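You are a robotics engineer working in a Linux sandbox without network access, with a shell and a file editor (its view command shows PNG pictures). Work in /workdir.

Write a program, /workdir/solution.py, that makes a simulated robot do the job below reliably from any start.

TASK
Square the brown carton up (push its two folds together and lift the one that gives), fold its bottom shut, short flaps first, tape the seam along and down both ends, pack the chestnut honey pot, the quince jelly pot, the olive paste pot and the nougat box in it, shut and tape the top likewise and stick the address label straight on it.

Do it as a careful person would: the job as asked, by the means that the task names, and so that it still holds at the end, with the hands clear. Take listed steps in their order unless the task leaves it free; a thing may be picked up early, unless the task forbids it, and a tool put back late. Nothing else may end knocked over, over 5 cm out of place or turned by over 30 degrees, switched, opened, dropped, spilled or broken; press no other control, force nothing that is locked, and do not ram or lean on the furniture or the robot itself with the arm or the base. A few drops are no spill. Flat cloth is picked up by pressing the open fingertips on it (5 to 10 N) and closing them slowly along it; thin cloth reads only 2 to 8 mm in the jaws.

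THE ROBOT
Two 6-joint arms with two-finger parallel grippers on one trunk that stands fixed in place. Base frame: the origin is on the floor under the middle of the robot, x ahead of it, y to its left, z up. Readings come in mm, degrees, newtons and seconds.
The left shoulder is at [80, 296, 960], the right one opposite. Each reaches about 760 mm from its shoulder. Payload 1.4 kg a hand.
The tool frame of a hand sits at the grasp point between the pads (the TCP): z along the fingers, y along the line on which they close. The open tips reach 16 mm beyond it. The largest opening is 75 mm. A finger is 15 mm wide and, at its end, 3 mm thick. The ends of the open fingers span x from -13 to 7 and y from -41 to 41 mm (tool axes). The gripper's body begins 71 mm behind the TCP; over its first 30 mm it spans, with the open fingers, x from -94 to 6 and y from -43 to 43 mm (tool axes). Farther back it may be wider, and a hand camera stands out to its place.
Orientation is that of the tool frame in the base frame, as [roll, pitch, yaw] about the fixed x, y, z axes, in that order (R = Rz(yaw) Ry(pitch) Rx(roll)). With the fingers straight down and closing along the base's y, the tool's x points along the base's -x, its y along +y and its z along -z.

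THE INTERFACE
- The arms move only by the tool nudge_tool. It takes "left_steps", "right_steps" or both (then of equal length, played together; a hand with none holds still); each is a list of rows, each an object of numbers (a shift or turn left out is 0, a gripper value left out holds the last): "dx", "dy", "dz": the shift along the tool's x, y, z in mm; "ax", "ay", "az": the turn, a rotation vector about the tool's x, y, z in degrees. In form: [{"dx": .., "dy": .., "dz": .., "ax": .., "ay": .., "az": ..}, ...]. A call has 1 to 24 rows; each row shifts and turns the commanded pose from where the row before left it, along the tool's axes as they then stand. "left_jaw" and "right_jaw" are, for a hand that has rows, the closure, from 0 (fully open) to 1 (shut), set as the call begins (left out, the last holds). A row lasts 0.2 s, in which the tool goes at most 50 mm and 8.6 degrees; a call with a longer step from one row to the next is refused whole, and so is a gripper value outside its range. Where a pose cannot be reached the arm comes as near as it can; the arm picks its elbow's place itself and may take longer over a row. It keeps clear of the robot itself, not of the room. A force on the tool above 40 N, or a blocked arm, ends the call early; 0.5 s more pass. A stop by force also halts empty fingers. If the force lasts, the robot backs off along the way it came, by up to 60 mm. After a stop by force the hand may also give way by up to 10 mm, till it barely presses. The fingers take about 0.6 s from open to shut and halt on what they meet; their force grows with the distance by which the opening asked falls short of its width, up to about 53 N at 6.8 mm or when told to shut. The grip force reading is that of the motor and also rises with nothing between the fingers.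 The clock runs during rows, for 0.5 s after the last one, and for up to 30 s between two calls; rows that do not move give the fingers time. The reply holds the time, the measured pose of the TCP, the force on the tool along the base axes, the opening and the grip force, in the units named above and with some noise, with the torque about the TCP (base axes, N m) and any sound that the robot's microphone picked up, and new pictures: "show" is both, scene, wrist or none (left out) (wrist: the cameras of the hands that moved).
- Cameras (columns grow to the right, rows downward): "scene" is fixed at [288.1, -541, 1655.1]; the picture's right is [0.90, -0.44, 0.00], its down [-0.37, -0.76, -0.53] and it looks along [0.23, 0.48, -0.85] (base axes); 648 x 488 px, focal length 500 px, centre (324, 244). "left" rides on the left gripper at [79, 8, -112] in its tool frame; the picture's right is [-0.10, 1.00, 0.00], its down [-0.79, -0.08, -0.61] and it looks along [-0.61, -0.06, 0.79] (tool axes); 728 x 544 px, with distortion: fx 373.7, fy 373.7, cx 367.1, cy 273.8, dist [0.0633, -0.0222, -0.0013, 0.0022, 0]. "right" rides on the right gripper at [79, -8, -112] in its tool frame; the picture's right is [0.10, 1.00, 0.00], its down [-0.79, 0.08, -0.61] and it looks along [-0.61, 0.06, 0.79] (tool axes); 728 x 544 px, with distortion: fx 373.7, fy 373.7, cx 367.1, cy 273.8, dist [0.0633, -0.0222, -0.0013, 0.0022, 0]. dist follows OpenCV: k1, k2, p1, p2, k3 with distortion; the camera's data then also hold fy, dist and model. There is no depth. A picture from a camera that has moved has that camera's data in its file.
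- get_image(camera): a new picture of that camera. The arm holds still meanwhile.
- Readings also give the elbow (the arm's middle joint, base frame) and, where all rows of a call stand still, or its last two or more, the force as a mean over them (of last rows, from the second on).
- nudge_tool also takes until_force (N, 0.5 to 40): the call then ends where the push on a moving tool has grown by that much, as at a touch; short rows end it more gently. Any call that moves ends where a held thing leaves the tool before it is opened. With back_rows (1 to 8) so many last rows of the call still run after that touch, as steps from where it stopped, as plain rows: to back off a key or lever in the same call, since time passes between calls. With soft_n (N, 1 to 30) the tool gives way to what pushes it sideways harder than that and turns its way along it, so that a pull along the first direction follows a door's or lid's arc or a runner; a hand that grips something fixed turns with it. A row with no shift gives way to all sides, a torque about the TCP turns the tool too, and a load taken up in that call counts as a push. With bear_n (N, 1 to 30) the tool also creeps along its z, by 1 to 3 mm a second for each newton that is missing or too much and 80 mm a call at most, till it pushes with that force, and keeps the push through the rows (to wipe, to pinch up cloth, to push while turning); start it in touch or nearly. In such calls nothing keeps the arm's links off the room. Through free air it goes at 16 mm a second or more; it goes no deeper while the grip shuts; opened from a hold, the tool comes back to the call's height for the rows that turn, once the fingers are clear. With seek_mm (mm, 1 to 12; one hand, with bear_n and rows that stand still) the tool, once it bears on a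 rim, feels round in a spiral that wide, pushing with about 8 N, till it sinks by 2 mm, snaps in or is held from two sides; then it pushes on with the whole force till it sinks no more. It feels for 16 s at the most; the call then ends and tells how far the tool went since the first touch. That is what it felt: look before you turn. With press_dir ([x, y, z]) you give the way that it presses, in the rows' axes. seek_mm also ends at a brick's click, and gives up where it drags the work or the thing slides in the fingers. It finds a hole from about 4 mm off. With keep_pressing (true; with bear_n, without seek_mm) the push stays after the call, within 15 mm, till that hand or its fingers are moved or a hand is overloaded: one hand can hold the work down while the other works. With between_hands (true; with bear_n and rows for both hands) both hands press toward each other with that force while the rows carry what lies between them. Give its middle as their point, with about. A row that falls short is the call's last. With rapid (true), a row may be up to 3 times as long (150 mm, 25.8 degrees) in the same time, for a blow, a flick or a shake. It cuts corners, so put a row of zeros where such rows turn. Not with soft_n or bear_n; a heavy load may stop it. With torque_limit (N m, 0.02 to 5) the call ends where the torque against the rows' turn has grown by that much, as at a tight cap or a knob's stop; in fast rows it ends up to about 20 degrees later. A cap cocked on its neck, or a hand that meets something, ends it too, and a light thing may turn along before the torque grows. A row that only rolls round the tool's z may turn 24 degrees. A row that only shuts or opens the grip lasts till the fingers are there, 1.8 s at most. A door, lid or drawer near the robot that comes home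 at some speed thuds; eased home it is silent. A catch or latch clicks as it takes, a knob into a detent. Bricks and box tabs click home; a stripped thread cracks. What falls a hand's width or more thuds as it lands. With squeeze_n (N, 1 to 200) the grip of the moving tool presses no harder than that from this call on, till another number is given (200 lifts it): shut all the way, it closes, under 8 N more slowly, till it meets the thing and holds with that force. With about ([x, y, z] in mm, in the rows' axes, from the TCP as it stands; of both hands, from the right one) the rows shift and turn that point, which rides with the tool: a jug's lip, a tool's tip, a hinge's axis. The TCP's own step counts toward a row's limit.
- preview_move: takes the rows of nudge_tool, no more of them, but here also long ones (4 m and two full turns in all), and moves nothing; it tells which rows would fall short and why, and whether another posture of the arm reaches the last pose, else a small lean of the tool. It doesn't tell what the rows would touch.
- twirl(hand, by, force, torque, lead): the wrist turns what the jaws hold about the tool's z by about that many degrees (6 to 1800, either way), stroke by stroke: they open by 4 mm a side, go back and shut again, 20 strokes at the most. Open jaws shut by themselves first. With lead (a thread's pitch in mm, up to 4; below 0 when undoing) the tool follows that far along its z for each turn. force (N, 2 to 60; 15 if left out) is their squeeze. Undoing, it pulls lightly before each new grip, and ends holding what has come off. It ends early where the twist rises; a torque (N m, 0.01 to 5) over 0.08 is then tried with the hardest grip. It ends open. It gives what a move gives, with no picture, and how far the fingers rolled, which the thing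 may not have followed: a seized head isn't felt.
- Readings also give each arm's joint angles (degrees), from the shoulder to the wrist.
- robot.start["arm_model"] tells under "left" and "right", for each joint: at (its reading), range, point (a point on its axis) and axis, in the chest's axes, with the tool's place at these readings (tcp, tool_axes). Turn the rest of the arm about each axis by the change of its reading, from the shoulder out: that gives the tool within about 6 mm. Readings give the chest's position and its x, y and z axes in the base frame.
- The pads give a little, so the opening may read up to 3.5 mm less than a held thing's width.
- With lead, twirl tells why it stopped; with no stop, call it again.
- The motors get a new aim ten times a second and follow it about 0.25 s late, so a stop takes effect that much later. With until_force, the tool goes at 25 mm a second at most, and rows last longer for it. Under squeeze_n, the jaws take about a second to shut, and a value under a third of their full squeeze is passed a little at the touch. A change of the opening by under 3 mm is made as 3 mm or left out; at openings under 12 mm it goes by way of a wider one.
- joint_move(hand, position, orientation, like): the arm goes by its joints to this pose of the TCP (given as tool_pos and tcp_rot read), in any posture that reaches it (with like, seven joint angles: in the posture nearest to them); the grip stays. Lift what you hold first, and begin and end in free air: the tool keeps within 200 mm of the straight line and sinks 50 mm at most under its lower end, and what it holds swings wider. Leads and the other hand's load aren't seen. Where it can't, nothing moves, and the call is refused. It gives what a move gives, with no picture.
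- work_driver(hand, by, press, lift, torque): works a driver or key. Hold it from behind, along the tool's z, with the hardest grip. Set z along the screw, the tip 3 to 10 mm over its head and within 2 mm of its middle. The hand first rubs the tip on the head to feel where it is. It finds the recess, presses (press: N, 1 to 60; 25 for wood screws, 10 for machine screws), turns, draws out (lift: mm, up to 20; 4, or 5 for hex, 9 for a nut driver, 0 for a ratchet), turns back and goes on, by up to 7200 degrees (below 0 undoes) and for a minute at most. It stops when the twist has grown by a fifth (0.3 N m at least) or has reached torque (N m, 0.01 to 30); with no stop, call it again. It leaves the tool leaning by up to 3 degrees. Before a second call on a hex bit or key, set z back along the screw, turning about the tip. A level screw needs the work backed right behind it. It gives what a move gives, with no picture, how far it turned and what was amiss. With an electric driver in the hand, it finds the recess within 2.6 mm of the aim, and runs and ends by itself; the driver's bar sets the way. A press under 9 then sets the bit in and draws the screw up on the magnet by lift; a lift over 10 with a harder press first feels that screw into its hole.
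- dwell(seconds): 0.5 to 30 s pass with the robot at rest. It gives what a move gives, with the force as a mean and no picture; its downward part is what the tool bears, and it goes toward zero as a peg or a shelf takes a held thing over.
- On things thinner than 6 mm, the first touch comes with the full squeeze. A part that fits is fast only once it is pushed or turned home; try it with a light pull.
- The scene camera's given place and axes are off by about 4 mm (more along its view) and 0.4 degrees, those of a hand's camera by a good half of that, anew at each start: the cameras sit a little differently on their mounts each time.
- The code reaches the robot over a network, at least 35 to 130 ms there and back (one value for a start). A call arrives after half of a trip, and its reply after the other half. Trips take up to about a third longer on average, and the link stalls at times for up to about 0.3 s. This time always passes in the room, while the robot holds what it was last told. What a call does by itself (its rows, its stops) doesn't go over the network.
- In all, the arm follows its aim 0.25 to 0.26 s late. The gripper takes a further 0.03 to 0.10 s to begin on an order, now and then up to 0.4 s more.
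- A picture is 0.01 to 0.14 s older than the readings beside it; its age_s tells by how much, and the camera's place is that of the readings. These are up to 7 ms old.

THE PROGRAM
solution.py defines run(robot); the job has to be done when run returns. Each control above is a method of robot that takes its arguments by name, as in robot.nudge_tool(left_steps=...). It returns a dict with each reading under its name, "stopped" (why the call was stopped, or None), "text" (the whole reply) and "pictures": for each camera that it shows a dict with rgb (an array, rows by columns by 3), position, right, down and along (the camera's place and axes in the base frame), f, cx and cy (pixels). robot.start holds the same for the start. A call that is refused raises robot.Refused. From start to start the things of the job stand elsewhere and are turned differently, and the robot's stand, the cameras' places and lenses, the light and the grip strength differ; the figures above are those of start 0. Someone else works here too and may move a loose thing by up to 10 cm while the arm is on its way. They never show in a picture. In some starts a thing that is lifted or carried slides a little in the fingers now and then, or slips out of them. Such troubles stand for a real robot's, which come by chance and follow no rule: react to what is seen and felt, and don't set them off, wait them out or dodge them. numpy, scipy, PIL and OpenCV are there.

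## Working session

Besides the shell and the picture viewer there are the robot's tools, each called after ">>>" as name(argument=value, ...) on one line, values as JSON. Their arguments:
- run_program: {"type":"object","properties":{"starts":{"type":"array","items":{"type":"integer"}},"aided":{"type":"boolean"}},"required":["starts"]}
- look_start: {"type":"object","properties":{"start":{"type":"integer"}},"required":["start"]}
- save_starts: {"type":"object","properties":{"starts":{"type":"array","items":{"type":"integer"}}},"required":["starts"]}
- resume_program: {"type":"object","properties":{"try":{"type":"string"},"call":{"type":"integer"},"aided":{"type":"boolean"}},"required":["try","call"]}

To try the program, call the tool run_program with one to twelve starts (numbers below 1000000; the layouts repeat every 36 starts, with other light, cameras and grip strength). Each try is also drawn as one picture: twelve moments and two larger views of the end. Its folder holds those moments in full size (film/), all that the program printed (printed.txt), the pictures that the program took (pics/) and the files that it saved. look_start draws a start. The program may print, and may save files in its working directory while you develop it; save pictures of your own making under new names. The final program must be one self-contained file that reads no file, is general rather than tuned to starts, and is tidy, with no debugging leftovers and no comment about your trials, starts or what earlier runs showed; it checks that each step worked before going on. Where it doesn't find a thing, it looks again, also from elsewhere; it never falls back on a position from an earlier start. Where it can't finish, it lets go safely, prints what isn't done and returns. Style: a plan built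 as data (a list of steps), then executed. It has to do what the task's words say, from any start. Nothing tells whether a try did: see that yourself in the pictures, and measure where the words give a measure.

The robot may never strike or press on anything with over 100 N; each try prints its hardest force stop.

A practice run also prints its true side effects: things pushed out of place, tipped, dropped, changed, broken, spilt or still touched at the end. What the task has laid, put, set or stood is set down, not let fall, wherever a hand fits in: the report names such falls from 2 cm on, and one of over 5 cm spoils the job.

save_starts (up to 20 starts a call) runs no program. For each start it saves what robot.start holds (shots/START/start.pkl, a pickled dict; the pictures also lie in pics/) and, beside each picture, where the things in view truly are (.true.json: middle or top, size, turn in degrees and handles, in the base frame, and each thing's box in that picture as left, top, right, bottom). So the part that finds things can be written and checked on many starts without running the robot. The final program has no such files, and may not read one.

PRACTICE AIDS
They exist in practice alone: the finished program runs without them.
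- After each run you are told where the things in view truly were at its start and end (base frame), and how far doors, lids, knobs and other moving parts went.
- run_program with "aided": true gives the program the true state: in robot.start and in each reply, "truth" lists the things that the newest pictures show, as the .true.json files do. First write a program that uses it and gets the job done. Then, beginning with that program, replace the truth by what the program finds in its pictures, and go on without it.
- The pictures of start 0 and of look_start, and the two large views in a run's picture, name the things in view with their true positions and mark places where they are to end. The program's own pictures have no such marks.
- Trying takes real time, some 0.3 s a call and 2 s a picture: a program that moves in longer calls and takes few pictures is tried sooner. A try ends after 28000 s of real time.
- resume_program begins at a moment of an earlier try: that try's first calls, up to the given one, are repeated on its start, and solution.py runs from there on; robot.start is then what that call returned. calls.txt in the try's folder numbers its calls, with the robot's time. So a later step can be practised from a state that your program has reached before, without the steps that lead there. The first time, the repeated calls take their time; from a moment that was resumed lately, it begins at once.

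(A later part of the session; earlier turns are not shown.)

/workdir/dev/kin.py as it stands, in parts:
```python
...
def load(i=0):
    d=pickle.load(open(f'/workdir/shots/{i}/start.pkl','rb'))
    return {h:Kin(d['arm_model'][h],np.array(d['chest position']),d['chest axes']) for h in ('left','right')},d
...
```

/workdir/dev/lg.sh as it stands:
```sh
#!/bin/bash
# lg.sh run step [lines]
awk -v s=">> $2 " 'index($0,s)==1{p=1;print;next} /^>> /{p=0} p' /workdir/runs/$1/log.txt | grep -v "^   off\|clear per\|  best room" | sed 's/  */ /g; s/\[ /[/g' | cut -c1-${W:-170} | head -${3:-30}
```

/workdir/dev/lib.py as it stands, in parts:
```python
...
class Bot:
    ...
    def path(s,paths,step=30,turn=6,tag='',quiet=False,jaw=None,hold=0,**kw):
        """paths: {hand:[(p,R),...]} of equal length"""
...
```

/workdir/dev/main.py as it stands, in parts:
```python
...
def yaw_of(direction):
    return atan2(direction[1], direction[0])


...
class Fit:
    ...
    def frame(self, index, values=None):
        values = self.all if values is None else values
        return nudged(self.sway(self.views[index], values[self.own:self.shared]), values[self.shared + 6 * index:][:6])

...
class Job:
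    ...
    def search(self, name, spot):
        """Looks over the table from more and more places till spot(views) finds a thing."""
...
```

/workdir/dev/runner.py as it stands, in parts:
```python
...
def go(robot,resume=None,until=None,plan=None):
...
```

```bash
cd /workdir && cat src/d_carton.py src/h_goods.py src/j_label.py
```

```text
# ---------------------------------------------------------------- the carton

LENGTH, WIDTH, CARD, FLAP = 220.0, 160.0, 3.5, 81.0
HINGE = (50.5, 47.0, 50.5, 47.0)
FRONT, LEFT_END, BACK, RIGHT_END = range(4)
BOTTOM, TOP = 0, 1
FLAT, KEPT = 2.0, 0.55


class Carton:
    """Own axes: x to its left end, y from front wall to back wall, z to its top, from the tube's middle.

    spot: x, y and yaw on the table. Lying on its front wall, its top points the way of the yaw, and from
    there it is tipped about its long axis: by 90 it stands on its head, by -90 upright. opened is the
    angle between front wall and left end. flaps[BOTTOM or TOP][wall] is 90 when shut.
    """

    def __init__(self, spot, opened=FLAT, tipped=0.0, flaps=np.zeros((2, 4)), lift=0.0):
        self.spot, self.opened, self.tipped, self.lift = np.array(spot, float), opened, tipped, lift
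        self.flaps = np.array(flaps, float)
        end = HINGE[FRONT] + (FLAP if sin(tipped) > 0 else CARD / 2)
        height = abs(cos(tipped)) * (CARD + sin(opened) * WIDTH / 2) + abs(sin(tipped)) * end
        self.frame = (flat_pose(*spot, TABLE + height + lift) @ pose(rotation=spin(1, tipped) @ axes(X, Y))
                      @ pose(-cos(opened) * WIDTH / 2 * X))
        self.ahead, self.left = spin(2, spot[2]).T[:2]
        self.upper_end = TOP if tipped < 0 else BOTTOM

    def changed(self, **changes):
        return Carton(**{key: getattr(self, key) for key in ('spot', 'opened', 'tipped', 'flaps', 'lift')} | changes)

    def moved(self, move):
        return self.changed(spot=np.r_[place(move, np.r_[self.spot[:2], 0])[:2], self.spot[2] + yaw_of(move[:3, 0])])

    def placed(self, middle, wall, direction):
        """The carton with its middle at a place, and a wall facing a direction."""
        here = self.frame[:3, 3] * (1, 1, 0)
        return self.moved(flat_pose(*middle, yaw_of(direction) - yaw_of(self.outward(wall)), 0) @ pose(-here))

    def opened_to(self, angle, keep):
        """The carton at another angle, with one wall left where it is."""
        was, spot = self.boxes()[keep].frame, self.spot.copy()
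        spot[2] += wrap(yaw_of(was[:3, 0]) - yaw_of(self.changed(opened=angle).boxes()[keep].frame[:3, 0]))
        spot[:2] += (was - self.changed(opened=angle, spot=spot).boxes()[keep].frame)[:2, 3]
        return self.changed(opened=angle, spot=spot)

    def folded(self, end, angles):
        """The carton with the flaps of some walls at other angles."""
        flaps = self.flaps.copy()
        flaps[end, list(angles)] = list(angles.values())
        return self.changed(flaps=flaps)

    def let_go_at(self, state):
        """How the carton comes to rest if it is taken to a state and let go there."""
        return state.changed(flaps=self.flaps + KEPT * (state.flaps - self.flaps), lift=0, tipped=90 * round(state.tipped / 90))

    def on_flap(self, end, wall, out, along=0.0):
        """A point on a flap's outer face, so far out from its hinge and along it from the middle; and the normal."""
        frame, outer = self.flap(end, wall).frame, -1 if end == TOP else 1
        return place(frame, [along, outer * CARD / 2, out - FLAP / 2]), outer * frame[:3, 1]

    def outward(self, wall):
        folds = self.folds()
        return self.frame[:3, :3] @ unit(np.cross(folds[(wall + 1) % 4] - folds[wall], Z))

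    def wall_toward(self, direction):
        return max(range(4), key=lambda wall: self.outward(wall) @ direction)

    def folds(self):
        side = vec(-cos(self.opened), sin(self.opened), 0) * WIDTH
        front = np.array([-X, X]) * LENGTH / 2
        return np.vstack([front, front[::-1] + side]) - side / 2

    def boxes(self):
        """Four walls, four bottom flaps, four top flaps."""
        folds, walls, flaps = self.folds(), [], ([], [])
        for k in range(4):
            a, b = folds[k], folds[(k + 1) % 4]
            along = unit(b - a)
            out = np.cross(along, Z)
            middle = (a + b) / 2 + out * CARD / 2
            walls.append(Box(self.frame @ pose(middle, axes(Z, along)), (norm(b - a), CARD, 2 * HINGE[k])))
            for end, up in ((BOTTOM, -Z), (TOP, Z)):
                reach = up * cos(self.flaps[end, k]) - out * sin(self.flaps[end, k])
                frame = pose(middle + up * HINGE[k] + reach * FLAP / 2, axes(reach, along))
                flaps[end].append(Box(self.frame @ frame, (norm(b - a) - 6, CARD, FLAP)))
        return walls + flaps[BOTTOM] + flaps[TOP]

    def balls(self, frame):
        """Balls along the tube's edges and across its walls, in the axes of a frame."""
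        folds = self.folds()
        ring = np.vstack([np.linspace(a, b, 4, endpoint=False) for a, b in zip(folds, np.roll(folds, -1, 0))])
        ends = HINGE[FRONT] - 6 + FLAP * cos(self.flaps.min(1))
        middles = np.vstack([ring + z * Z for z in np.linspace(-ends[BOTTOM], ends[TOP], 5)])
        return np.c_[place(inverse(frame) @ self.frame, middles), np.full(len(middles), 14)]

    def rim(self):
        """Points a little inside the edges of walls and flaps."""
        return np.vstack([place(box.frame, [(x, 0, z) for x in (-1, 0, 1) for z in (-1, 1)] * (box.half - 4))
                          for box in self.boxes()])

    def flap(self, end, wall):
        return self.boxes()[4 + 4 * end + wall]

    def parts(self):
        return [box.corners() for box in self.boxes()]


def swing_flaps(carton, end, walls, fit):
    """The carton with these flaps swung to where it covers the most card and the least else in a fit's pictures."""
    gains = [(view.like('taped card') - view.like('table') - view.like('white')) * (hidden['taped card'] == 0)
             * (norm(view.frame[:3, 3] - carton.frame[:3, 3]) / view.focal[0]) ** 2 for view, hidden in zip(fit.views, fit.hidden)]
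    frames = [fit.frame(index) for index in range(len(gains))]
    for wall in walls:
        index, was = 4 + 4 * end + wall, carton.flaps[end, wall]
        angles = np.r_[was, np.arange(-42, 90, 6)]
        score, parts = -25 * np.abs(angles - was), carton.parts()
        flaps = [carton.folded(end, {wall: angle}).parts()[index] for angle in angles]
        for view, frame, gain in zip(fit.views, frames, gains):
            open_gain = gain * (view.outline(parts[:index] + parts[index + 1:], frame) == 0)
            score += [open_gain[view.outline([flap], frame) > 0].sum() for flap in flaps]
        carton = carton.folded(end, {wall: angles[score.argmax()]})
    return carton


def table_map(views, colour, z, cell=6.0):
    """A plan of the table: above 0 where the colour shows at height z, below 0 where bare table does."""
    xs, ys = np.arange(100, 900, cell), np.arange(-800, 550, cell)
    grid = np.stack([*np.meshgrid(xs, ys, indexing='ij'), np.full((len(xs), len(ys)), z)], -1)
    score = sum(view.sample(colour, grid) - view.sample('table', grid) for view in views)
    return grid, (score / np.maximum(sum(view.sees(grid).astype(int) for view in views), 1)).astype(np.float32)


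def best_rectangle(grid, score, size, rim, yaws):
    """x, y, yaw and score of the rectangle that is fullest inside and emptiest around."""
    cell = grid[1, 0, 0] - grid[0, 0, 0]
    steps = np.arange(-(count := int((norm(size) / 2 + rim) / cell) + 1), count + 1) * cell
    offsets, best = np.stack(np.meshgrid(steps, steps, indexing='ij'), -1), (0, 0, 0, -np.inf)
    for yaw in yaws:
        out = (np.abs(offsets @ spin(2, yaw)[:2, :2]) - np.asarray(size) / 2).max(-1)
        inside, around = out < 0, (out > 0) & (out < rim)
        fits = cv2.filter2D(score, -1, (inside / inside.sum() - 0.6 * around / around.sum()).astype(np.float32),
                            borderType=cv2.BORDER_CONSTANT)
        where = np.unravel_index(fits.argmax(), fits.shape)
        if fits[where] > best[3]:
            best = (*grid[where][:2], yaw, fits[where])
    return best


def flat_shape(values):
    return {'card': Carton(values).parts()}


def spot_flat_carton(views):
    """A first guess at where the flat carton lies; None if it does not show."""
    x, y, yaw, score = best_rectangle(*table_map(views, 'card', TABLE + 9), (262, 380), 30, range(-90, 90, 3))
    return vec(x - 80 * sin(yaw), y + 80 * cos(yaw), yaw) if score > 0.5 else None


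def half_turned(spot):
    return np.r_[place(flat_pose(*spot), [0, -WIDTH, 0])[:2], wrap(spot[2] + 180)]


def right_way_round(spot, views):
    """The flat carton's outline is the same both ways round; the slots between its flaps are not."""
    frame, darkness = flat_pose(*spot, TABLE + 11), []
    for slot in (-50, -110):
        points = place(frame, [[[s * x, slot + y, 0] for s in (-1, 1) for x in range(62, 124, 6)]
                               for y in range(-16, 17, 2)])
        depth = 0.0
        for view in views:
            seen = view.sees(points).all(0)
            if seen.sum() > 3:
                level = view.at(view.colours[..., 2], view.project(points))[:, seen].mean(1)
                depth += (np.median(level) - level.min()) * seen.sum()
        darkness.append(depth)
    return spot if darkness[0] >= darkness[1] else half_turned(spot)

    # ---- the goods

    def spot(self, name, views, about, reach):
        return spot_good(name, views, about, reach, self.screens(name, 'leaflet', 'unknown'))

    def find_good(self, name, views=()):
        """Looks for a good where it stood, then farther around and from more places. Tells how far it has gone."""
        rig, (was,) = self.rig, self.rig.things[name]
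        views, middle = [rig.picture('scene'), *views], was.frame[:3, 3]
        found = self.spot(name, views, middle, 12) if len(views) > 1 else None
        if found is None:
            self.views = [view for sight in (-Z, vec(.8, -.2, -1)) if (view := rig.look(LEFT, middle, sight, 380))]
            self.views.append(rig.picture('scene'))
            found = self.search(name, lambda seen: self.spot(name, seen, middle, 50 * len(seen)))
        rig.things[name] = [found]
        return norm(found.corners()[:, None] - was.corners()).min(1).max()

    def work_area(self):
        return [block((-130, 135), (-100, 140), (0, 0), pose(np.r_[middle, 0], axes(Z, SEAM))).corners()
                for middle in (self.bench, self.packing)]

    def set_aside(self, name, outlines=()):
        """Stands a good where the left hand gets at it with ease, clear of these outlines and of the work."""
        rig, count = self.rig, 4000
        spots = rig.random.uniform((max(self.front + 50, 250), 50, 0), (600, self.side - 45, 0), (count, 1, 3))
        room = np.min([apart(spots, outline) for outline in [*outlines, *self.work_area()]], 0)
        others = np.min([apart(spots, corners) for corners in self.screens(name, 'carton', 'gun')], 0)
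        away, yaws = (spots[:, 0] - shoulder_axis(LEFT))[:, :2], rig.random.uniform(-180, 180, count)
        cost = (np.maximum(110 - room, 0) ** 2 / 40 + np.maximum(75 - others, 0) ** 2 / 15
                + 0.1 * np.abs(norm(away) - 370) + 0.2 * np.abs(wrap(yaws, 180)) * (name == NOUGAT))
        targets = pose(spots[:, 0], spin(2, yaw_of(away.T) + yaws)) @ good_at(name, 0, 0).frame
        self.carry(name, targets, cost, [95 * Z, 30 * Z, 5 * Z, -1 * Z])
        print('aside', name, rig.things[name][0].frame[:2, 3])

    def make_room(self, outlines=()):
        """Sets aside the goods that stand in these outlines or where the carton is to be worked on."""
        for _ in range(8):
            names = [name for name in self.loose for outline in [*outlines, *self.work_area()]
                     if apart(self.rig.things[name][0].corners(), outline) < 18]
            if not names:
                return
            first_possible(lambda name: self.set_aside(name, outlines), list(dict.fromkeys(names + self.loose)))

    def carrying(self, name, targets, cost, descent):
        """The left hand's way from over a good to the best of the targets; also its grip, its width and that target."""
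        rig, count, (body,) = self.rig, len(targets), self.rig.things[name]
        sideways = unit(np.cross(body.frame[:3, 3] - shoulder_axis(LEFT), Z))

        def gripped(axis):
            tilt, stretch = rig.random.uniform(-45, 45, count), rig.random.choice([0, 0, 10, 20], count)
            grips = pose((body.half[2] - 14) * Z, spin(2, 90 - 90 * axis) @ DOWN @ spin(1, tilt))
            turns = rig.random.choice([0, 180], count) if name == NOUGAT else rig.random.uniform(0, 360, count)
            starts = body.frame @ pose(rotation=spin(2, turns)) @ grips
            above = pose(starts[:, :3, 3] + 70 * Z, turn(np.outer(stretch, sideways)) @ starts[:, :3, :3])
            lean = np.minimum(-28 - tilt, 0)
            ends = [shifted(targets @ grips, by) @ pose(rotation=spin(1, lean * ramp(by[2], 70, 190))) for by in descent]
            ways = np.stack([above, starts] + ends, 1)
            k = rig.choose(LEFT, ways, cost + 0.1 * np.abs(tilt) + 0.5 * stretch, [name], 2 * body.half[axis] + 6)
            print(name, rig.chosen, tilt[k].round(), stretch[k], axis)
            return ways[k], grips[k], 2 * body.half[axis], targets[k]
        return first_possible(gripped, (1, 0))

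    def reach_for(self, name, *where):
        """Brings the left hand over a good, and fits its way of carrying to where the good is seen from there."""
        rig = self.rig
        for _ in range(4):
            (body,), (way, *rest) = rig.things[name], self.carrying(name, *where)
            rig.travel(LEFT, way[0], jaws={LEFT: 75}, margin=15, hold=2)
            gone = self.find_good(name, [rig.picture(LEFT)])
            print('gone', round(gone))
            if gone < 12:
                change = change_between(body.frame, rig.things[name][0].frame)
                twist = wrap(change[5], 180) * (name == NOUGAT) * Z
                way[:2] = shifted(turned(way[:2], twist, body.frame[:3, 3]), change[:3])
                return way, *rest
        raise Trouble(f'the {name} does not stay where it is seen')

    def carry(self, name, targets, cost, descent):
        """Takes a good and stands it at one of the targets, coming down through the given offsets."""
        rig, (way, grip, width, target) = self.rig, self.reach_for(name, targets, cost, descent)
        (body,) = rig.things[name]
        if abs(self.grasp(LEFT, way[0], way[1], width + 20, 10 if name == NOUGAT else 25) - width + 2) > 4:
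            raise Trouble(f'the {name} is not in the fingers')
        rig[LEFT].carry(name, type(body)(inverse(grip), 2 * body.half).balls(16))
        rig.move({LEFT: way[0]}, step=12)
        rig.travel(LEFT, way[2], step=28, twist=7, margin=18)
        rig.guide(LEFT, 0 * Z)
        for frame in way[2:]:
            off = rig.glide({LEFT: frame}, step=12)
        print('off', off[LEFT], rig[LEFT].force)
        rig[LEFT].carry()
        rig.things[name] = [type(body)(target, 2 * body.half)]
        rig.grip(LEFT, width + 9, hold=4)
        rig.glide({LEFT: way[-3:1:-1]}, step=16)

    def pack(self, name):
        random, carton, count = self.rig.random, self.carton, 4000
        if self.troubled and not self.inside(name):
            self.find_good(name)
        along = carton.outward(self.sides()[0])
        across, (u, v) = np.cross(along, Z), SLOTS[name]
        spot, slide = carton.frame[:3, 3] + u * along + v * across, along * 16 * (name != NOUGAT)
        yaws = yaw_of(-along) + random.uniform(-1, 1, count) * (6 if name == NOUGAT else 16)
        targets = good_at(name, *spot[:2], 0, TABLE + 6).frame @ pose(rotation=spin(2, yaws))
        descent = [(25 - u) * along - v * across + 195 * Z, slide + 100 * Z, slide + 50 * Z, slide + 6 * Z, 0 * Z]
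        try:
            if not self.inside(name):
                self.carry(name, targets, 0, descent)
        except NoRoom:
            first_possible(self.set_aside, self.loose)
            self.carry(name, targets, 0, descent)
        self.loose.remove(name)

    def inside(self, name):
        return (np.abs(inverse(self.carton.frame) @ self.rig.things[name][0].frame)[:2, 3] < (LENGTH / 2, WIDTH / 2)).all()

    def check_goods(self):
        """Looks into the carton for the top of each good."""
        rig, views = self.rig, []
        for hand in HANDS:
            views += filter(None, [rig.look(hand, self.carton.frame[:3, 3], -Z, 330)])
            rig.park(hand)
            scores = {name: top_shows(name, views, rig.things[name][0].frame) for name in GOODS}
            print('inside', np.array(list(scores.values())) * 10)
            if min(scores.values()) > 0.0:
                return
        raise Trouble(f'the {min(scores, key=scores.get)} does not show in the carton')

    # ---- the label

    def keep_label(self, frame):
        self.label = frame
        self.rig.things.update(feeder=[box.moved(frame) for box in FEEDER], label=[LABEL.moved(frame)])

    def label_way(self, carton, need=4.0, count=6000):
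        """How the left hand draws the label off and lays it on the carton: its way, its grip and the label's place."""
        rig, random = self.rig, self.rig.random
        dip, swing, flip = random.uniform(0, 18, count), random.uniform(-50, 50, count), random.choice([-1, 1], count)
        grips = by_tip(15 * X, spin(2, swing) @ spin(1, dip) @ axes(np.tile(X, (count, 1)), y=np.outer(flip, Z)))
        goals = seam_of(carton) @ pose(171 * X + np.outer(random.choice([-33, 33], count), Y), spin(2, 180))
        laying = [pose((x, 0, height), spin(1, 36)) @ pose(-15 * X)
                  for x, height in ((50, 105), (50, 75), (36, 60), (27, 45), (22, 30), (20, 17))]
        drawing = [pose((x, 0, height)) for x, height in ((-40, 0), (0, 0), (-25, 8), (-45, 70))]
        ways = np.stack([self.label @ move @ grips for move in drawing] + [goals @ move @ grips for move in laying], 1)
        k = rig.choose(LEFT, ways, dip + 0.3 * np.abs(swing), ['feeder', 'label', 'carton'], 14,
                       carton.boxes() + rig.things['feeder'], need=need)
        print('label', rig.chosen, dip[k].round(), swing[k].round())
        return ways[k], grips[k], goals[k]

    def clear_feeder(self):
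        """Looks at the label, and slides the carton away from it if the hand has no room between them."""
        rig = self.rig
        rig.park(RIGHT)
        self.views = [view for sight in (vec(.5, 0, -1), vec(1, -.3, -.6))
                      if (view := rig.look(LEFT, place(self.label, 40 * X), self.label[:3, :3] @ sight, 250))]
        self.keep_label(self.search('label', spot_label))
        middles = [self.stand_near(self.bench + (-10, -by), (620, 440)) for by in (60, 110)]
        states = [self.carton] + [self.carton.placed(middle, self.sides()[0], SEAM) for middle in middles]

        def tried(state):
            self.label_way(state, 4 if state is states[-1] else 11)
            return state
        self.bring_to(first_possible(tried, states).frame[:2, 3])
        rig.park(RIGHT)

    def stick_label(self):
        """The left hand draws the label off its feeder and lays it on a top flap; the right one presses it on."""
        rig, count = self.rig, 4000
        self.clear_feeder()
        way, grip, goal = self.label_way(self.carton)
        self.grasp(LEFT, way[0], way[1], 24, 30)
        rig.move({LEFT: way[2:4]}, step=5)
        rig[LEFT].carry('label', block((40, 115), (-38, 38), (-40, 0), inverse(grip)).balls(20))
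        rig.travel(LEFT, way[4], step=25, twist=6)
        rig[LEFT].carry()
        self.label, rig.things['label'] = goal, []
        rig.guide(LEFT, TIP)
        for frame in way[4:]:
            rig.glide({LEFT: frame})
        rotation, lean = self.leaning(count)
        dabs = np.stack([touching(place(goal, (x, 0, 0)), Z, rotation) for x in (62, 96, 19)], 1)
        later = rig.joints(LEFT, np.array([way[-1], shifted(way[-1], -50 * goal[:3, 0]), rig[LEFT].forward(HOME)]))
        dabs = dabs[rig.choose(RIGHT, dabs, lean, ['carton'], 0, self.carton.boxes(), other=later)]
        rig.travel(RIGHT, shifted(dabs[0], 40 * Z), jaws={RIGHT: 0}, margin=15)
        self.press(RIGHT, [shifted(dabs[0], 20 * Z), dabs[0]], 9)
        rig.grip(LEFT, 10, hold=5)
        rig.glide({LEFT: shifted(way[-1], -50 * goal[:3, 0])}, step=4)
        rig.park(LEFT)
        for dab in dabs[1:]:
            self.lift_off(RIGHT, 20)
            self.press(RIGHT, [shifted(dab, 20 * Z), dab], 9)
        self.lift_off(RIGHT)

    def check_label(self):
        rig = self.rig
        views = [view for sight in (-Z, vec(.5, 0, -1)) if (view := rig.look(RIGHT, place(self.label, 57 * X), sight, 260))]
        HOOK(self, 'taped', views, self.label)
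        guess = [*self.label[:2, 3], yaw_of(self.label[:3, 0]), self.label[2, 3]]
        fit = Fit(label_shape, guess, (10, 10, 6, 2), views, 36, gap=7)
        print('label seen', round(fit.quality, 2), fit.values - guess)

    def clear_hands(self):
        for hand in HANDS:
            self.rig.park(hand)
```

```bash
cd /workdir/dev && tail -8 /tmp/sim_30.txt | cut -c1-260; echo; tail -12 /tmp/sim_10.txt | cut -c1-260; python - <<'E'
import pickle,numpy as np
np.set_printoptions(precision=0,suppress=True,linewidth=200)
import sys; sys.path.insert(0,'.')
from dv import *
W=pickle.load(open('worlds.pkl','rb'))
for k in range(36):
    w=W[k]; print(k,int(w['front']),int(w['side']),'leaf',w['leaflet'][0].frame[:2,3].astype(int),'label',w['label'][:2,3].astype(int),'gun',w['gun'][:2,3].astype(int),int(yaw_of(w['gun'][:3,0])))
E
```

```text
>> tape its bottom 210 15.4
turn [-39.7  33.7   0.    0.    0.   40. ] 96.0
   grasp [ 0.  0.  0.  0.  0. -0.] 21.8
   grasp [-0.  0.  0. -0. -0. -0.] 21.8
left [38.6 24.5  0.2] [405.4 -30.6 961.1] [ 30.6 -48.9 -81.7] [ 30.6 -48.9 -81.7]
 WHY left reach 186 of 3000 per pt [186 249 249 249]
  clear per pt [18 19 81 17]
  gaps [12.8  3.  21.4 21.4] z [-14.8 -66.1 -73.6] [-14.8 -66.1 -73.6] [(3, 'other', [1, 1, 67]), (21, 'work', 4, 'pt', 1, 'ball', 36), (22, 'work', 0, 'pt', 1, 'ball', 43)]

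 WHY left reach 1218 of 4000 per pt [1825 1922 1886 1799 1678 1497 1218 1678]
  clear per pt [ 760 1200 1200 1200 1200  217  100 1200]
  gaps [ 0.4  2.7  9.2  9.2  9.2  4.6 -0.5  9.2] z [ 46.8 -74.9 -46.9] [ 22.4 -90.1 -37.1] [(-1, 'work', 10, 'pt', 6, 'ball', 49), (0, 'trunk', 0, 'pt', 0, 'ball', 26), (9, 'work', 8, 'pt', 6, 'ball', 39)]
 WHY left reach 1388 of 4000 per pt [1853 1954 1910 1851 1739 1583 1388 1739]
  clear per pt [ 707 1200 1200 1200 1200 1082  244 1200]
  gaps [6.6 2.8 8.9 8.9 8.9 6.3 1.5 8.9] z [ 46.  -73.7 -49.6] [ 22.4 -88.4 -41. ] [(2, 'work', 10, 'pt', 6, 'ball', 49), (3, 'trunk', 0, 'pt', 1, 'ball', 26), (9, 'work', 8, 'pt', 2, 'ball', 40)]
 WHY left reach 1494 of 4000 per pt [1836 1941 1904 1813 1666 1494 1745]
  clear per pt [ 615 1200 1200 1200 1200  375 1200]
  gaps [2.2 2.9 9.2 9.2 9.2 3.4 9.2] z [ 46.6 -74.6 -47.5] [ 25.7 -87.7 -40.7] [(2, 'trunk', 0, 'pt', 0, 'ball', 26), (3, 'work', 10, 'pt', 5, 'ball', 47), (9, 'work', 8, 'pt', 3, 'ball', 40)]
 WHY left reach 1566 of 4000 per pt [1835 1922 1889 1827 1716 1566 1785]
  clear per pt [ 583 1200 1200 1200 1200  860 1200]
  gaps [4.1 4.  7.3 7.3 7.3 3.5 7.3] z [ 46.1 -73.8 -49.2] [ 26.4 -86.2 -43.4] [(4, 'trunk', 0, 'pt', 1, 'ball', 26), (4, 'work', 10, 'pt', 5, 'ball', 47), (7, 'work', 8, 'pt', 4, 'ball', 40)]
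0 300 538 leaf [ 878 -210] label [549 164] gun [ 663 -461] -8
1 250 486 leaf [ 799 -266] label [574  62] gun [ 620 -448] 21
2 250 366 leaf [ 802 -370] label [503 -10] gun [ 584 -640] -6
3 200 438 leaf [ 746 -245] label [453  90] gun [ 517 -545] -9
4 200 442 leaf [ 777 -373] label [453  90] gun [ 566 -541] 10
5 250 486 leaf [ 826 -234] label [539 137] gun [ 643 -424] 15
6 155 550 leaf [ 699 -270] label [461 170] gun [ 559 -482] -4
7 300 394 leaf [ 865 -203] label [541  43] gun [ 679 -546] 19
8 250 562 leaf [ 825 -328] label [533 211] gun [ 605 -408] 23
9 250 406 leaf [ 802 -334] label [566 -29] gun [ 632 -548] 17
10 155 550 leaf [ 690 -118] label [425 166] gun [ 585 -436] -10
11 200 530 leaf [ 792 -300] label [506 112] gun [ 532 -425] 1
12 250 454 leaf [ 760 -390] label [527  87] gun [ 599 -530] 21
13 250 402 leaf [ 792 -318] label [522  88] gun [ 648 -573] 17
14 250 502 leaf [ 802 -295] label [535 179] gun [ 633 -478] -4
15 250 446 leaf [ 796 -270] label [500  83] gun [ 588 -616] -11
16 200 478 leaf [ 744 -240] label [453 140] gun [ 565 -485] -1
17 200 450 leaf [ 760 -286] label [507 145] gun [ 560 -478] 24
18 200 474 leaf [ 752 -240] label [453 140] gun [ 560 -457] 11
19 155 362 leaf [ 711 -390] label [435  19] gun [ 563 -535] 20
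20 300 438 leaf [ 846 -280] label [553  90] gun [ 643 -531] 0
21 300 422 leaf [ 840 -330] label [553  40] gun [ 688 -591] 6
22 300 394 leaf [ 780 -305] label [619  68] gun [ 637 -612] -11
23 250 398 leaf [ 818 -398] label [566  16] gun [ 632 -561] 8
24 155 398 leaf [ 718 -324] label [427  48] gun [ 557 -572] 22
25 200 434 leaf [ 753 -213] label [457 106] gun [ 508 -571] -19
26 300 478 leaf [ 881 -263] label [585 194] gun [ 649 -495] -9
27 250 402 leaf [ 809 -429] label [536  48] gun [ 620 -573] -6
28 200 542 leaf [ 787 -123] label [477 210] gun [ 597 -410] 18
29 250 454 leaf [ 807 -336] label [567  14] gun [ 576 -550] 2
30 350 550 leaf [ 935 -176] label [666 181] gun [ 765 -442] 16
31 200 434 leaf [ 742 -290] label [453  90] gun [ 572 -555] -17
32 250 430 leaf [ 772 -338] label [535  26] gun [ 587 -537] 5
33 250 394 leaf [ 802 -325] label [503  40] gun [ 610 -573] 5
34 200 438 leaf [ 752 -265] label [507  42] gun [ 530 -515] 18
35 350 450 leaf [ 901 -303] label [634  62] gun [ 698 -560] 0
```

```bash
cd /workdir && dev/lg.sh 084_start30 9 45; dev/lg.sh 084_start3 10 14
```

```text
>> 9 tape its bottom 770s
turn [-39.4 34.1 0. 0. 0. 40. ] 92.0
 grasp [-1.9 -0.1 0.6 -0.4 0. -0.1] 21.9
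 grasp [-1.3 -1.8 -1.4 -0.5 0.2 -0.2] 21.8
 [gun] #381 bB52 fB52 lB87 C[521,-40,851] y119 t90 lw90 !red tape gun[572,-409,792] y57 t3 bT-1 fT2 lT-1
left [34.5 24.6 0.1] [406.3 -2.1 961.2] [27.5 -50.4 -81.9] [27.5 -50.4 -81.9]
 [held] #387 bB90 fB90 lB90 rB90 C[520,-41,851] y119 t90 fT1 rT-0
 l p[403.6 -1.9 905.5] lag[-16.1 23.7 -25.1] [6.1 5.5 1.8] F[-3.7 4.7 25.5] w44.0 q[37 25 96 28 75 -20]
 r p[558.8 -461.2 798. ] lag[4.4 2.1 9.6] [1.7 -1.4 -0.2] F[0.8 -0.6 -6.9] w21.8 q[-27 65 51 64 78 97]
0 0 0 0 0 1 2 2 3 3 3 3 4 4 4 5 5 5 5 5 STOP#410 stopped in row 3 (left hand): the force on the tool passed its limit at 45 N (the readings are from after the 
RETRY stopped in row 3 (left hand): the force on the tool passed its limit at 45 N (the readings are from after the stop); the commanded pose is now the measured one
 #417 fit [437.6 -64.7 -154.8] o90 B[89 90 90 90] T[-2 0 -3 1] q0.89/109
 #419 heard: snap
RETRY the tape gun is not to be seen
 #440 fit [436.5 -63.3 -154.7] o90 B[88 90 90 90] T[-2 -1 0 1] q0.97/211
 grasp [-0.2 0.3 -1.1 0.5 -0. 0. ] 21.8
 [gun] #453 bB90 lB90 rB90 C[507,-25,851] y116 t90 lw90 !red tape gun[579,-407,793] y58 t2 bT1 lT-1
left [34.5 24.6 0. ] [396.4 21. 961.2] [24.6 -51.8 -81.9] [24.6 -51.8 -81.9]
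 [held] #459 bB90 fB90 lB90 rB90 C[511,-23,851] y116 t90 bT-2 rT1
 l p[392.6 27.3 906.1] lag[-20.2 19.9 -42.5] [5.9 6.8 2.7] F[-7.8 10.8 32.2] w44.9 q[35 22 99 31 73 -25]
 r p[565.9 -463.2 797. ] lag[3.3 6.6 11.2] [1.7 -1.5 -0.1] F[4.4 -2.5 -5.1] w21.8 q[-27 68 45 66 77 96]
0 0 0 0 0 1 2 2 3 3 3 3 4 4 4 5 6 7 7 8 9 10 11 13 13 14 15 WHY left reach 295 of 3000 per pt [297 392 392 392]
 gaps [-4.1 -20.5 -25.9 -14.2] z [0.8 -94. -34.1] [0.8 -94. -34.1] [(-26, 'other', [2, 0, 9]), (-2, 'work', 0, 'pt', 1, 'ball', 43), (-2, 'work', 3, 'pt', 1, 'ball', 43)]
RETRY the left hand has no room at [461. 19. 961.]
 #492 heard: snap
9 tape its bottom: Trouble('the left hand has no room at [461. 19. 961.]') @attempt
 [fail] #502 bB90 fB90 lB90 rB90 C[511,-27,851] y116 t90 lw90 !red tape gun[582,-406,749] y58 t0 bT0 lT-1
>> 10 turn it upright 1026s
left [30.4 17.8 14.9] [282.1 -84.3 838.5] [60.9 -46.5 -64.2] [-5.5 -92.3 -38. ]
right [14.7 21.7 33.8] [446.1 -282.7 833.4] [36.5 88.8 -27.9] [2.1 50.6 -86.3]
 STOP#445 stopped in row 3 (right hand): the force on the tool passed its limit at 43 N (the readings are from after the
RETRY stopped in row 3 (right hand): the force on the tool passed its limit at 43 N (the readings are from after the stop); the commanded pose is now the measured one
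 #458 fit [432.6 -99. -153.2] o90 B[90 90 88 90] T[0 -1 -6 2] q0.92/143
left [24. 18.3 4.6] [313.6 -14. 834.4] [84.4 -41. -34.6] [17. -77.3 -61.1]
right [16.4 20.2 27.2] [425.7 -245.5 832.9] [58.4 77.5 -24.1] [-8.1 45.5 -88.7]
 #479 fit [422.6 -123. -148.7] o90 B[90 90 88 90] T[2 -2 -7 2] q0.94/77
left [27.6 18.2 14.8] [324. -29.6 800.7] [65.2 -55.2 -52. ] [6.7 -91. -41. ]
right [21. 21.6 27.5] [451.9 -254.4 798.6] [43.1 82.7 -36. ] [-15.7 47.4 -86.6]
 #500 fit [376.9 -54.7 -148.4] o90 B[89 90 88 90] T[3 -1 -6 2] q0.95/141
 [end] #501 bB90 fB90 lB90 rB90 C[310,-100,772] y122 t90 bT-6 fT6 rT1
== 10 call 501 t944.9
```

```bash
cd /workdir && cat >> dev/runner.py <<'E'
def auto(robot,*cands):
    import re
    def when(c): return float(re.search(rf'== {c[1]} call \d+ t([\d.]+)',open(f'/workdir/runs/{c[0]}/log.txt').read())[1])
    c=min(cands,key=lambda c:abs(when(c)-robot.start['t'])); print(c,when(c),robot.start['t'])
    return go(robot,resume=c[:2],until=c[2])
E
cat > dev/auto.sh <<'E'
#!/bin/bash
cat > /workdir/solution.py <<F
import os; os.environ['OPENBLAS_NUM_THREADS']='1'
import sys; sys.path.insert(0,'/workdir/dev')
from runner import *
def run(robot): auto(robot,$1)
F
E
chmod +x dev/auto.sh; dev/auto.sh "('084_start3',8,11),('084_start30',8,10),('084_start13',20,22)"; grep -h "^== \(8\|9\) " runs/084_start3/log.txt runs/084_start30/log.txt; grep -h "^== 20 " runs/084_start13/log.txt; sed -n 436,447p runs/084_start3/calls.txt | cut -c1-200; cat src/d_things.py | sed -n 1,60p
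```

```text
== 8 call 328 t624.4
== 9 call 431 t824.0
== 8 call 357 t634.4
== 20 call 749 t1326.4
436 835.9 s nudge_tool
437 837.2 s nudge_tool
438 838.5 s nudge_tool
439 840.7 s nudge_tool
440 842.6 s nudge_tool
441 844.1 s nudge_tool
442 845.7 s nudge_tool
443 847.4 s nudge_tool
444 849.4 s nudge_tool
445 850.9 s nudge_tool
446 851.7 s joint_move
447 852.5 s joint_move


# ---------------------------------------------------------------- the tape gun

# Own axes: from the roller's middle, x from the handle to the roller, z up as it lies on the table.
ROLLER, GUN_HEIGHT = 12.0, 29.0
GUN_MIDDLE = pose((-141, 50, 0))
GUN_OUTLINE = np.vstack([drum(-104.5, 59, 54, [0], 12), drum(0, 0, ROLLER, [0], 6), [(-294, 32, 0)]])
HANDLE = block((-294, -166), (22, 42), (-16, 16))


def gun_shape(frame):
    return {'tape': [place(frame, drum(-104.5, 59, 54, (-24, 24)))],
            'red': [place(frame, drum(-104.5, 59, 37, (24, 25))), HANDLE.moved(frame).corners()]}


def gun_boxes(frame):
    roll = [Box(frame @ flat_pose(-104.5, 59, yaw, 0), (104, 60, 58)) for yaw in (0, 60, 120)]
    return roll + [HANDLE.moved(frame), block((-100, 12), (-12, 28), (-29, 25), frame),
                   block((-177, -100), (5, 45), (-29, -25), frame)]


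def gun_balls(frame):
    balls = ([(x, y, z, 28) for x, y, z in drum(-104.5, 59, 28, [0], 6)] + [(x, 32, 0, 17) for x in range(-280, -160, 28)]
             + [(x, y, z, 14) for x, y in ((0, 0), (-22, 14), (-50, 12)) for z in (-14, 14)])
    return np.c_[place(frame, np.array(balls)[:, :3]), np.array(balls)[:, 3]]


def gun_grasp(lean, roll=180.0, along=-190.0):
    """The tool frame on the handle, in the gun's axes."""
    return pose(np.multiply.outer(along, X) + 32 * Y, spin(1, -lean) @ DOWN @ spin(2, roll))


def gun_at(point, way, lean):
    """The gun with its roller at a point, set to roll along a level way, its handle leaning ahead from upright."""
    return pose(point, axes(np.cross(Z, way), -Z) @ spin(2, lean))


def spot_gun(views):
    """The frame of the gun that lies on the table; None if it does not show."""
    hub = pose((-104.5, 59, 0))
    frames = table_moves(vec(450, -300, TABLE), 450, 8)[0] @ flat_pose(450, -300, 0, TABLE + GUN_HEIGHT)
    score = match(views, [('red', drum(0, 0, 25, [25], 8), 0.5), ('tape', drum(0, 0, 46, [24], 12), 0.5)], frames)
    frames = frames[score.argmax()] @ pose(rotation=spin(2, np.arange(0.0, 360, 3))) @ inverse(hub)
    turned_score = match(views, [('red', [(x, 32, 16) for x in range(-285, -170, 12)], 1)], frames)
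    if min(score.max(), turned_score.max()) < 0.55:
        return None
    guess = frames[turned_score.argmax()]
    fit = Fit(lambda v: gun_shape(flat_pose(*v, guess[2, 3])), [*guess[:2, 3], yaw_of(guess[:3, 0])], (12, 12, 4), views, 16)
    return flat_pose(*fit.values, guess[2, 3]) if fit.quality > 0.4 else None


# ---------------------------------------------------------------- the goods

HONEY, QUINCE, OLIVE, NOUGAT = GOODS = ('chestnut honey pot', 'quince jelly pot', 'olive paste pot', 'nougat box')
TINTS = {HONEY: ('yellow', 'tape'), QUINCE: ('white', 'red'), OLIVE: ('table', 'olive'), NOUGAT: ('blue', 'blue')}
SLOTS = {HONEY: (-79, 16), QUINCE: (-32, -16), OLIVE: (15, 16), NOUGAT: (76, -21)}


def good_at(name, x, y, yaw=0.0, floor=TABLE):
```

>>> resume_program(try="084_start3", call=328, aided=true)

```text
start 3: the program ran to its end; ended at 912 s after 162 calls; force stops 0; side effects: none; picture: runs/085_start3/film.png
truly, at the start (base frame, mm): brown carton middle [395.0, -130.0, 722.0], turned -90.0 degrees; chestnut honey pot middle [265.0, 113.0, 753.0], turned 59.0 degrees; brown carton inside top [350.0, -130.0, 803.0], turned -90.0 degrees; quince jelly pot middle [318.0, 222.0, 753.0], turned 138.0 degrees; olive paste pot middle [236.0, 199.0, 753.0], turned -99.0 degrees; nougat box middle [408.0, 201.0, 755.0], turned 21.0 degrees; address label middle [510.0, 90.0, 795.0], turned -90.0 degrees; brown carton left bottom flap middle [308.0, -100.0, 728.0], turned to 0.0 degrees (shut 90.0, open 0.0); brown carton front bottom flap middle [304.0, -130.0, 722.0], turned to 0.0 degrees (shut 90.0, open 0.0); brown carton left wall middle [395.0, -100.0, 728.0], turned to 2.0 degrees (shut 90.0, open 0.0); brown carton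 back bottom flap middle [304.0, -290.0, 731.0], turned to 0.0 degrees (shut 90.0, open 0.0); brown carton left top flap middle [482.0, -100.0, 728.0], turned to 0.0 degrees (shut 90.0, open 0.0); brown carton front top flap middle [486.0, -130.0, 722.0], turned to 0.0 degrees (shut 90.0, open 0.0); brown carton back wall middle [395.0, -290.0, 731.0], turned to 178.0 degrees (shut 90.0, open 0.0); label feeder middle [536.0, 90.0, 757.0], turned -90.0 degrees; brown carton back top flap middle [486.0, -290.0, 731.0], turned to 0.0 degrees (shut 90.0, open 0.0)
truly, at the end (base frame, mm): brown carton middle [334.0, -88.0, 890.0], turned 122.0 degrees; chestnut honey pot middle [265.0, 113.0, 753.0], turned 59.0 degrees; quince jelly pot middle [318.0, 222.0, 753.0], turned 138.0 degrees; olive paste pot middle [236.0, 199.0, 753.0], turned -99.0 degrees; nougat box middle [408.0, 201.0, 755.0], turned 21.0 degrees; address label middle [510.0, 90.0, 795.0], turned -90.0 degrees; brown carton right wall middle [306.0, 26.0, 817.0], turned to 90.0 degrees (shut 90.0, open 0.0); brown carton right top flap middle [372.0, 67.0, 857.0], turned to 0.0 degrees (shut 90.0, open 0.0); brown carton right bottom flap middle [292.0, -30.0, 796.0], turned to 89.8 degrees (shut 90.0, open 0.0); brown carton back wall middle [397.0, -49.0, 744.0], turned to 90.0 degrees (shut 90.0, open 0.0); brown carton back bottom flap middle [343.0, -83.0, 758.0], turned to 90.1 degrees (shut 90.0, open 0.0); brown carton front bottom flap middle [311.0, -102.0, 831.0], turned to 90.1 degrees (shut 90.0, open 0.0); brown carton back top flap middle [466.0, -7.0, 786.0], turned to 1.1 degrees (shut 90.0, open 0.0); brown carton front top flap middle [403.0, -45.0, 931.0], turned to 1.2 degrees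 (shut 90.0, open 0.0); label feeder middle [536.0, 90.0, 757.0], turned -90.0 degrees; brown carton left wall middle [424.0, -164.0, 817.0], turned to 90.0 degrees (shut 90.0, open 0.0)
truly, parts that move: brown carton left bottom flap turns from 90 (shut) to 0 (open) degrees: 0 at the start, -0.4 to 102.2 on the way, 89.9 at the end; brown carton front bottom flap turns from 90 (shut) to 0 (open) degrees: 0 at the start, -0.5 to 90.3 on the way, 90.1 at the end; brown carton left wall turns from 90 (shut) to 0 (open) degrees: 2 at the start, 2 to 129.8 on the way, 90 at the end; brown carton back bottom flap turns from 90 (shut) to 0 (open) degrees: 0 at the start, -62.7 to 90.3 on the way, 90.1 at the end; brown carton left top flap turns from 90 (shut) to 0 (open) degrees: 0 at the start, 0 to 0 on the way, 0 at the end; brown carton front top flap turns from 90 (shut) to 0 (open) degrees: 0 at the start, -0.4 to 2.6 on the way, 1.2 at the end; brown carton back wall turns from 90 (shut) to 0 (open) degrees: 178 at the start, 50.2 to 178 on the way, 90 at the end; brown carton back top flap turns from 90 (shut) to 0 (open) degrees: 0 at the start, -1.2 to 5 on the way, 1.1 at the end
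('084_start3', 8, 11) 624.4 624.8
done 591s cpu10
```

>>> resume_program(try="084_start30", call=357, aided=true)

```text
start 30: the program ran to its end; ended at 853 s after 120 calls; force stops 0; side effects: none; picture: runs/086_start30/film.png
truly, at the start (base frame, mm): brown carton middle [485.0, -49.0, 722.0], turned -76.0 degrees; chestnut honey pot middle [413.0, 235.0, 753.0], turned -85.0 degrees; brown carton inside top [442.0, -59.0, 803.0], turned -76.0 degrees; quince jelly pot middle [517.0, 216.0, 753.0], turned -144.0 degrees; olive paste pot middle [507.0, 300.0, 753.0], turned 178.0 degrees; nougat box middle [525.0, 130.0, 755.0], turned -158.0 degrees; address label middle [719.0, 159.0, 795.0], turned -113.0 degrees; brown carton left bottom flap middle [393.0, -40.0, 728.0], turned to 0.0 degrees (shut 90.0, open 0.0); brown carton front bottom flap middle [396.0, -71.0, 722.0], turned to 0.0 degrees (shut 90.0, open 0.0); brown carton left wall middle [478.0, -19.0, 728.0], turned to 2.0 degrees (shut 90.0, open 0.0); brown carton back bottom flap middle [434.0, -226.0, 731.0], turned to 0.0 degrees (shut 90.0, open 0.0); brown carton left top flap middle [563.0, 1.0, 728.0], turned to 0.0 degrees (shut 90.0, open 0.0); brown carton back wall middle [523.0, -204.0, 731.0], turned to 178.0 degrees (shut 90.0, open 0.0); brown carton front top flap middle [574.0, -27.0, 722.0], turned to 0.0 degrees (shut 90.0, open 0.0); brown carton back top flap middle [612.0, -182.0, 731.0], turned to 0.0 degrees (shut 90.0, open 0.0); small sauce bottle middle [540.0, 879.0, 800.0], turned -90.0 degrees
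truly, at the end (base frame, mm): brown carton middle [720.0, 259.0, 52.0], turned 77.0 degrees; chestnut honey pot middle [410.0, 252.0, 753.0], turned -104.0 degrees; quince jelly pot middle [517.0, 216.0, 753.0], turned -144.0 degrees; olive paste pot middle [507.0, 300.0, 753.0], turned 178.0 degrees; nougat box middle [428.0, 400.0, 755.0], turned -160.0 degrees; address label middle [719.0, 159.0, 795.0], turned -113.0 degrees; red tape gun middle [584.0, -405.0, 749.0], turned 56.0 degrees
truly, parts that move: brown carton left bottom flap turns from 90 (shut) to 0 (open) degrees: 0 at the start, -0.7 to 108.3 on the way, 90 at the end; brown carton front bottom flap turns from 90 (shut) to 0 (open) degrees: 0 at the start, -2.4 to 90.3 on the way, 90.3 at the end; brown carton left wall turns from 90 (shut) to 0 (open) degrees: 2 at the start, 2 to 134.3 on the way, 89.9 at the end; brown carton back bottom flap turns from 90 (shut) to 0 (open) degrees: 0 at the start, -33.3 to 90.3 on the way, 90.3 at the end; brown carton left top flap turns from 90 (shut) to 0 (open) degrees: 0 at the start, -6.8 to 0 on the way, -0.7 at the end; brown carton back wall turns from 90 (shut) to 0 (open) degrees: 178 at the start, 45.7 to 178 on the way, 90.1 at the end; brown carton front top flap turns from 90 (shut) to 0 (open) degrees: 0 at the start, -0.8 to 7.5 on the way, 7 at the end; brown carton back top flap turns from 90 (shut) to 0 (open) degrees: 0 at the start, -7.3 to 1.6 on the way, -1.5 at the end
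('084_start30', 8, 10) 634.4 634.8
9 tape its bottom: Trouble('the carton is not to be seen as it should be') @attempt 451s cpu21
```

```bash
cd /workdir && dev/lg.sh 086_start30 9 70
```

```text
>> 9 tape its bottom 0s
turn [-39.4 34.1 0. 0. 0. 40. ] 92.0
 grasp [-1.5 -0.3 0.1 -0.6 0.2 0.2] 21.9
 grasp [1.5 -1.3 0.5 -0.4 -0.2 0.1] 21.8
 [gun] #382 bB52 fB52 lB87 C[521,-40,851] y119 t90 lw90 !red tape gun[574,-410,795] y56 t3 bT-1 fT2 lT-1
left [34.5 24.6 0.1] [406.3 -2.1 961.2] [27.5 -50.4 -81.9] [27.5 -50.4 -81.9]
 [held] #388 bB90 fB90 lB90 rB90 C[520,-41,851] y119 t90 lw90 bT-0 fT2
 l p[405.5 -1.6 911.6] lag[-13.4 18.8 -23.2] [5.4 4.9 1.6] F[-2. 3.4 22.4] w43.1 q[37 24 95 29 76 -20]
 r p[559.1 -463.9 797.6] lag[4.2 3.4 9.4] [1.6 -1.5 -0. ] F[5.5 -3.3 -6.2] w21.8 q[-27 65 51 63 78 97]
 [inhand] #392 bB90 fB90 lB90 rB90 C[520,-41,851] y119 t90 lw90 !red tape gun[560,-303,969] y127 t88 bT-0 fT2
 row -55 -45 -15 | -60 -5 -42 | F 3 3 -4 | L 5 1 22 | 0
 row -32 -47 -40 | -43 -5 -53 | F 3 3 -2 | L 5 1 23 | 0
 row -26 -47 -40 | -27 -2 -49 | F -5 -3 -4 | L 4 2 22 | 0
 feel [2.8 8.1 8.4 8.7 8.5] -6.755017781683734
 row -20 -46 -40 | -10 3 -44 | F -1 1 -4 | L 5 1 23 | 1
 row -20 -33 -40 | -9 3 -34 | F -4 -1 -7 | L 5 3 22 | 2
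 row -20 -21 -40 | -9 1 -21 | F -5 -1 -8 | L 5 1 22 | 2
 row -20 -9 -40 | -9 1 -9 | F -5 0 -7 | L 5 0 23 | 3
 row -20 -4 -40 | -12 0 -4 | F 0 1 -6 | L 5 1 23 | 3
 row -22 14 -35 | -11 1 15 | F 0 0 -8 | L 5 0 23 | 3
 row -2 16 -15 | 8 3 15 | F -3 -3 -3 | L 4 1 22 | 3
 row 0 12 0 | -4 3 8 | F -3 -3 -1 | L 5 1 22 | 4
 row 3 12 0 | -10 17 -11 | F -4 -2 -2 | L 5 2 22 | 4
 row 15 12 0 | -8 18 -21 | F -7 -2 -3 | L 5 1 23 | 4
 row 30 12 0 | 0 12 -24 | F -11 -3 -2 | L 6 2 23 | 4
 row 45 12 0 | 10 5 -23 | F -11 -2 -2 | L 7 3 24 | 5
 row 60 12 0 | 21 3 -22 | F -14 -1 -3 | L 8 3 25 | 5
 row 75 12 0 | 28 3 -21 | F -17 -3 -1 | L 10 2 26 | 5
 row 90 12 0 | 41 -2 -15 | F -18 -2 -1 | L 11 2 29 | 5
 row 105 12 0 | 52 -5 -9 | F -20 -3 2 | L 13 0 32 | 5
 #418 heard: snap, thud, thud, thud, thud
 [inhand] #421 C[720,259,52] y77 t89 !chestnut hon[410,252,753] y-104 t0 !red tape gun[428,-83,1011] y141 t86
 row 125 12 10 | 249 47 -22 | F 0 3 -7 | L -1 -2 2 | 6s
 row 145 12 20 | 250 34 -24 | F -2 4 -6 | L 0 -2 1 | 6s
 row 165 12 30 | 261 13 -27 | F -3 4 -6 | L 0 -1 1 | 6s
 row 185 12 40 | 276 -1 -41 | F -4 3 -5 | L -1 -3 2 | 6s
 row 205 12 50 | 288 -11 -59 | F -2 2 -3 | L 0 -2 1 | 6s
 row 220 12 60 | 292 -17 -76 | F -4 3 -4 | L 1 -2 2 | 6s
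 WHY left reach 222 of 3000 per pt [222 310 310 310]
 gaps [9. -9.6 7.1 12.4] z [-2.7 -85.4 -52. ] [-2.7 -85.4 -52. ] [(-10, 'other', [1, 1, 10]), (21, 'work', 4, 'pt', 1, 'ball', 37), (25, 'work', 7, 'pt', 1, 'ball', 37)]
RETRY the left hand has no room at [471. -10. 961.]
 #453 v9 fit [451.2 -84.2 -151.3] o90 B[90 90 90 90] T[-1 -1 -1 -1] q0.01/7
RETRY the carton is not to be seen as it should be
 #472 v9 fit [451.2 -84.2 -151.3] o90 B[90 90 90 90] T[-1 -1 -1 -1] q0.01/8
RETRY the carton is not to be seen as it should be
9 tape its bottom: Trouble('the carton is not to be seen as it should be') @attempt
 [fail] #477 C[720,259,52] y77 t89 !red tape gun[584,-405,749] y56 t0
```

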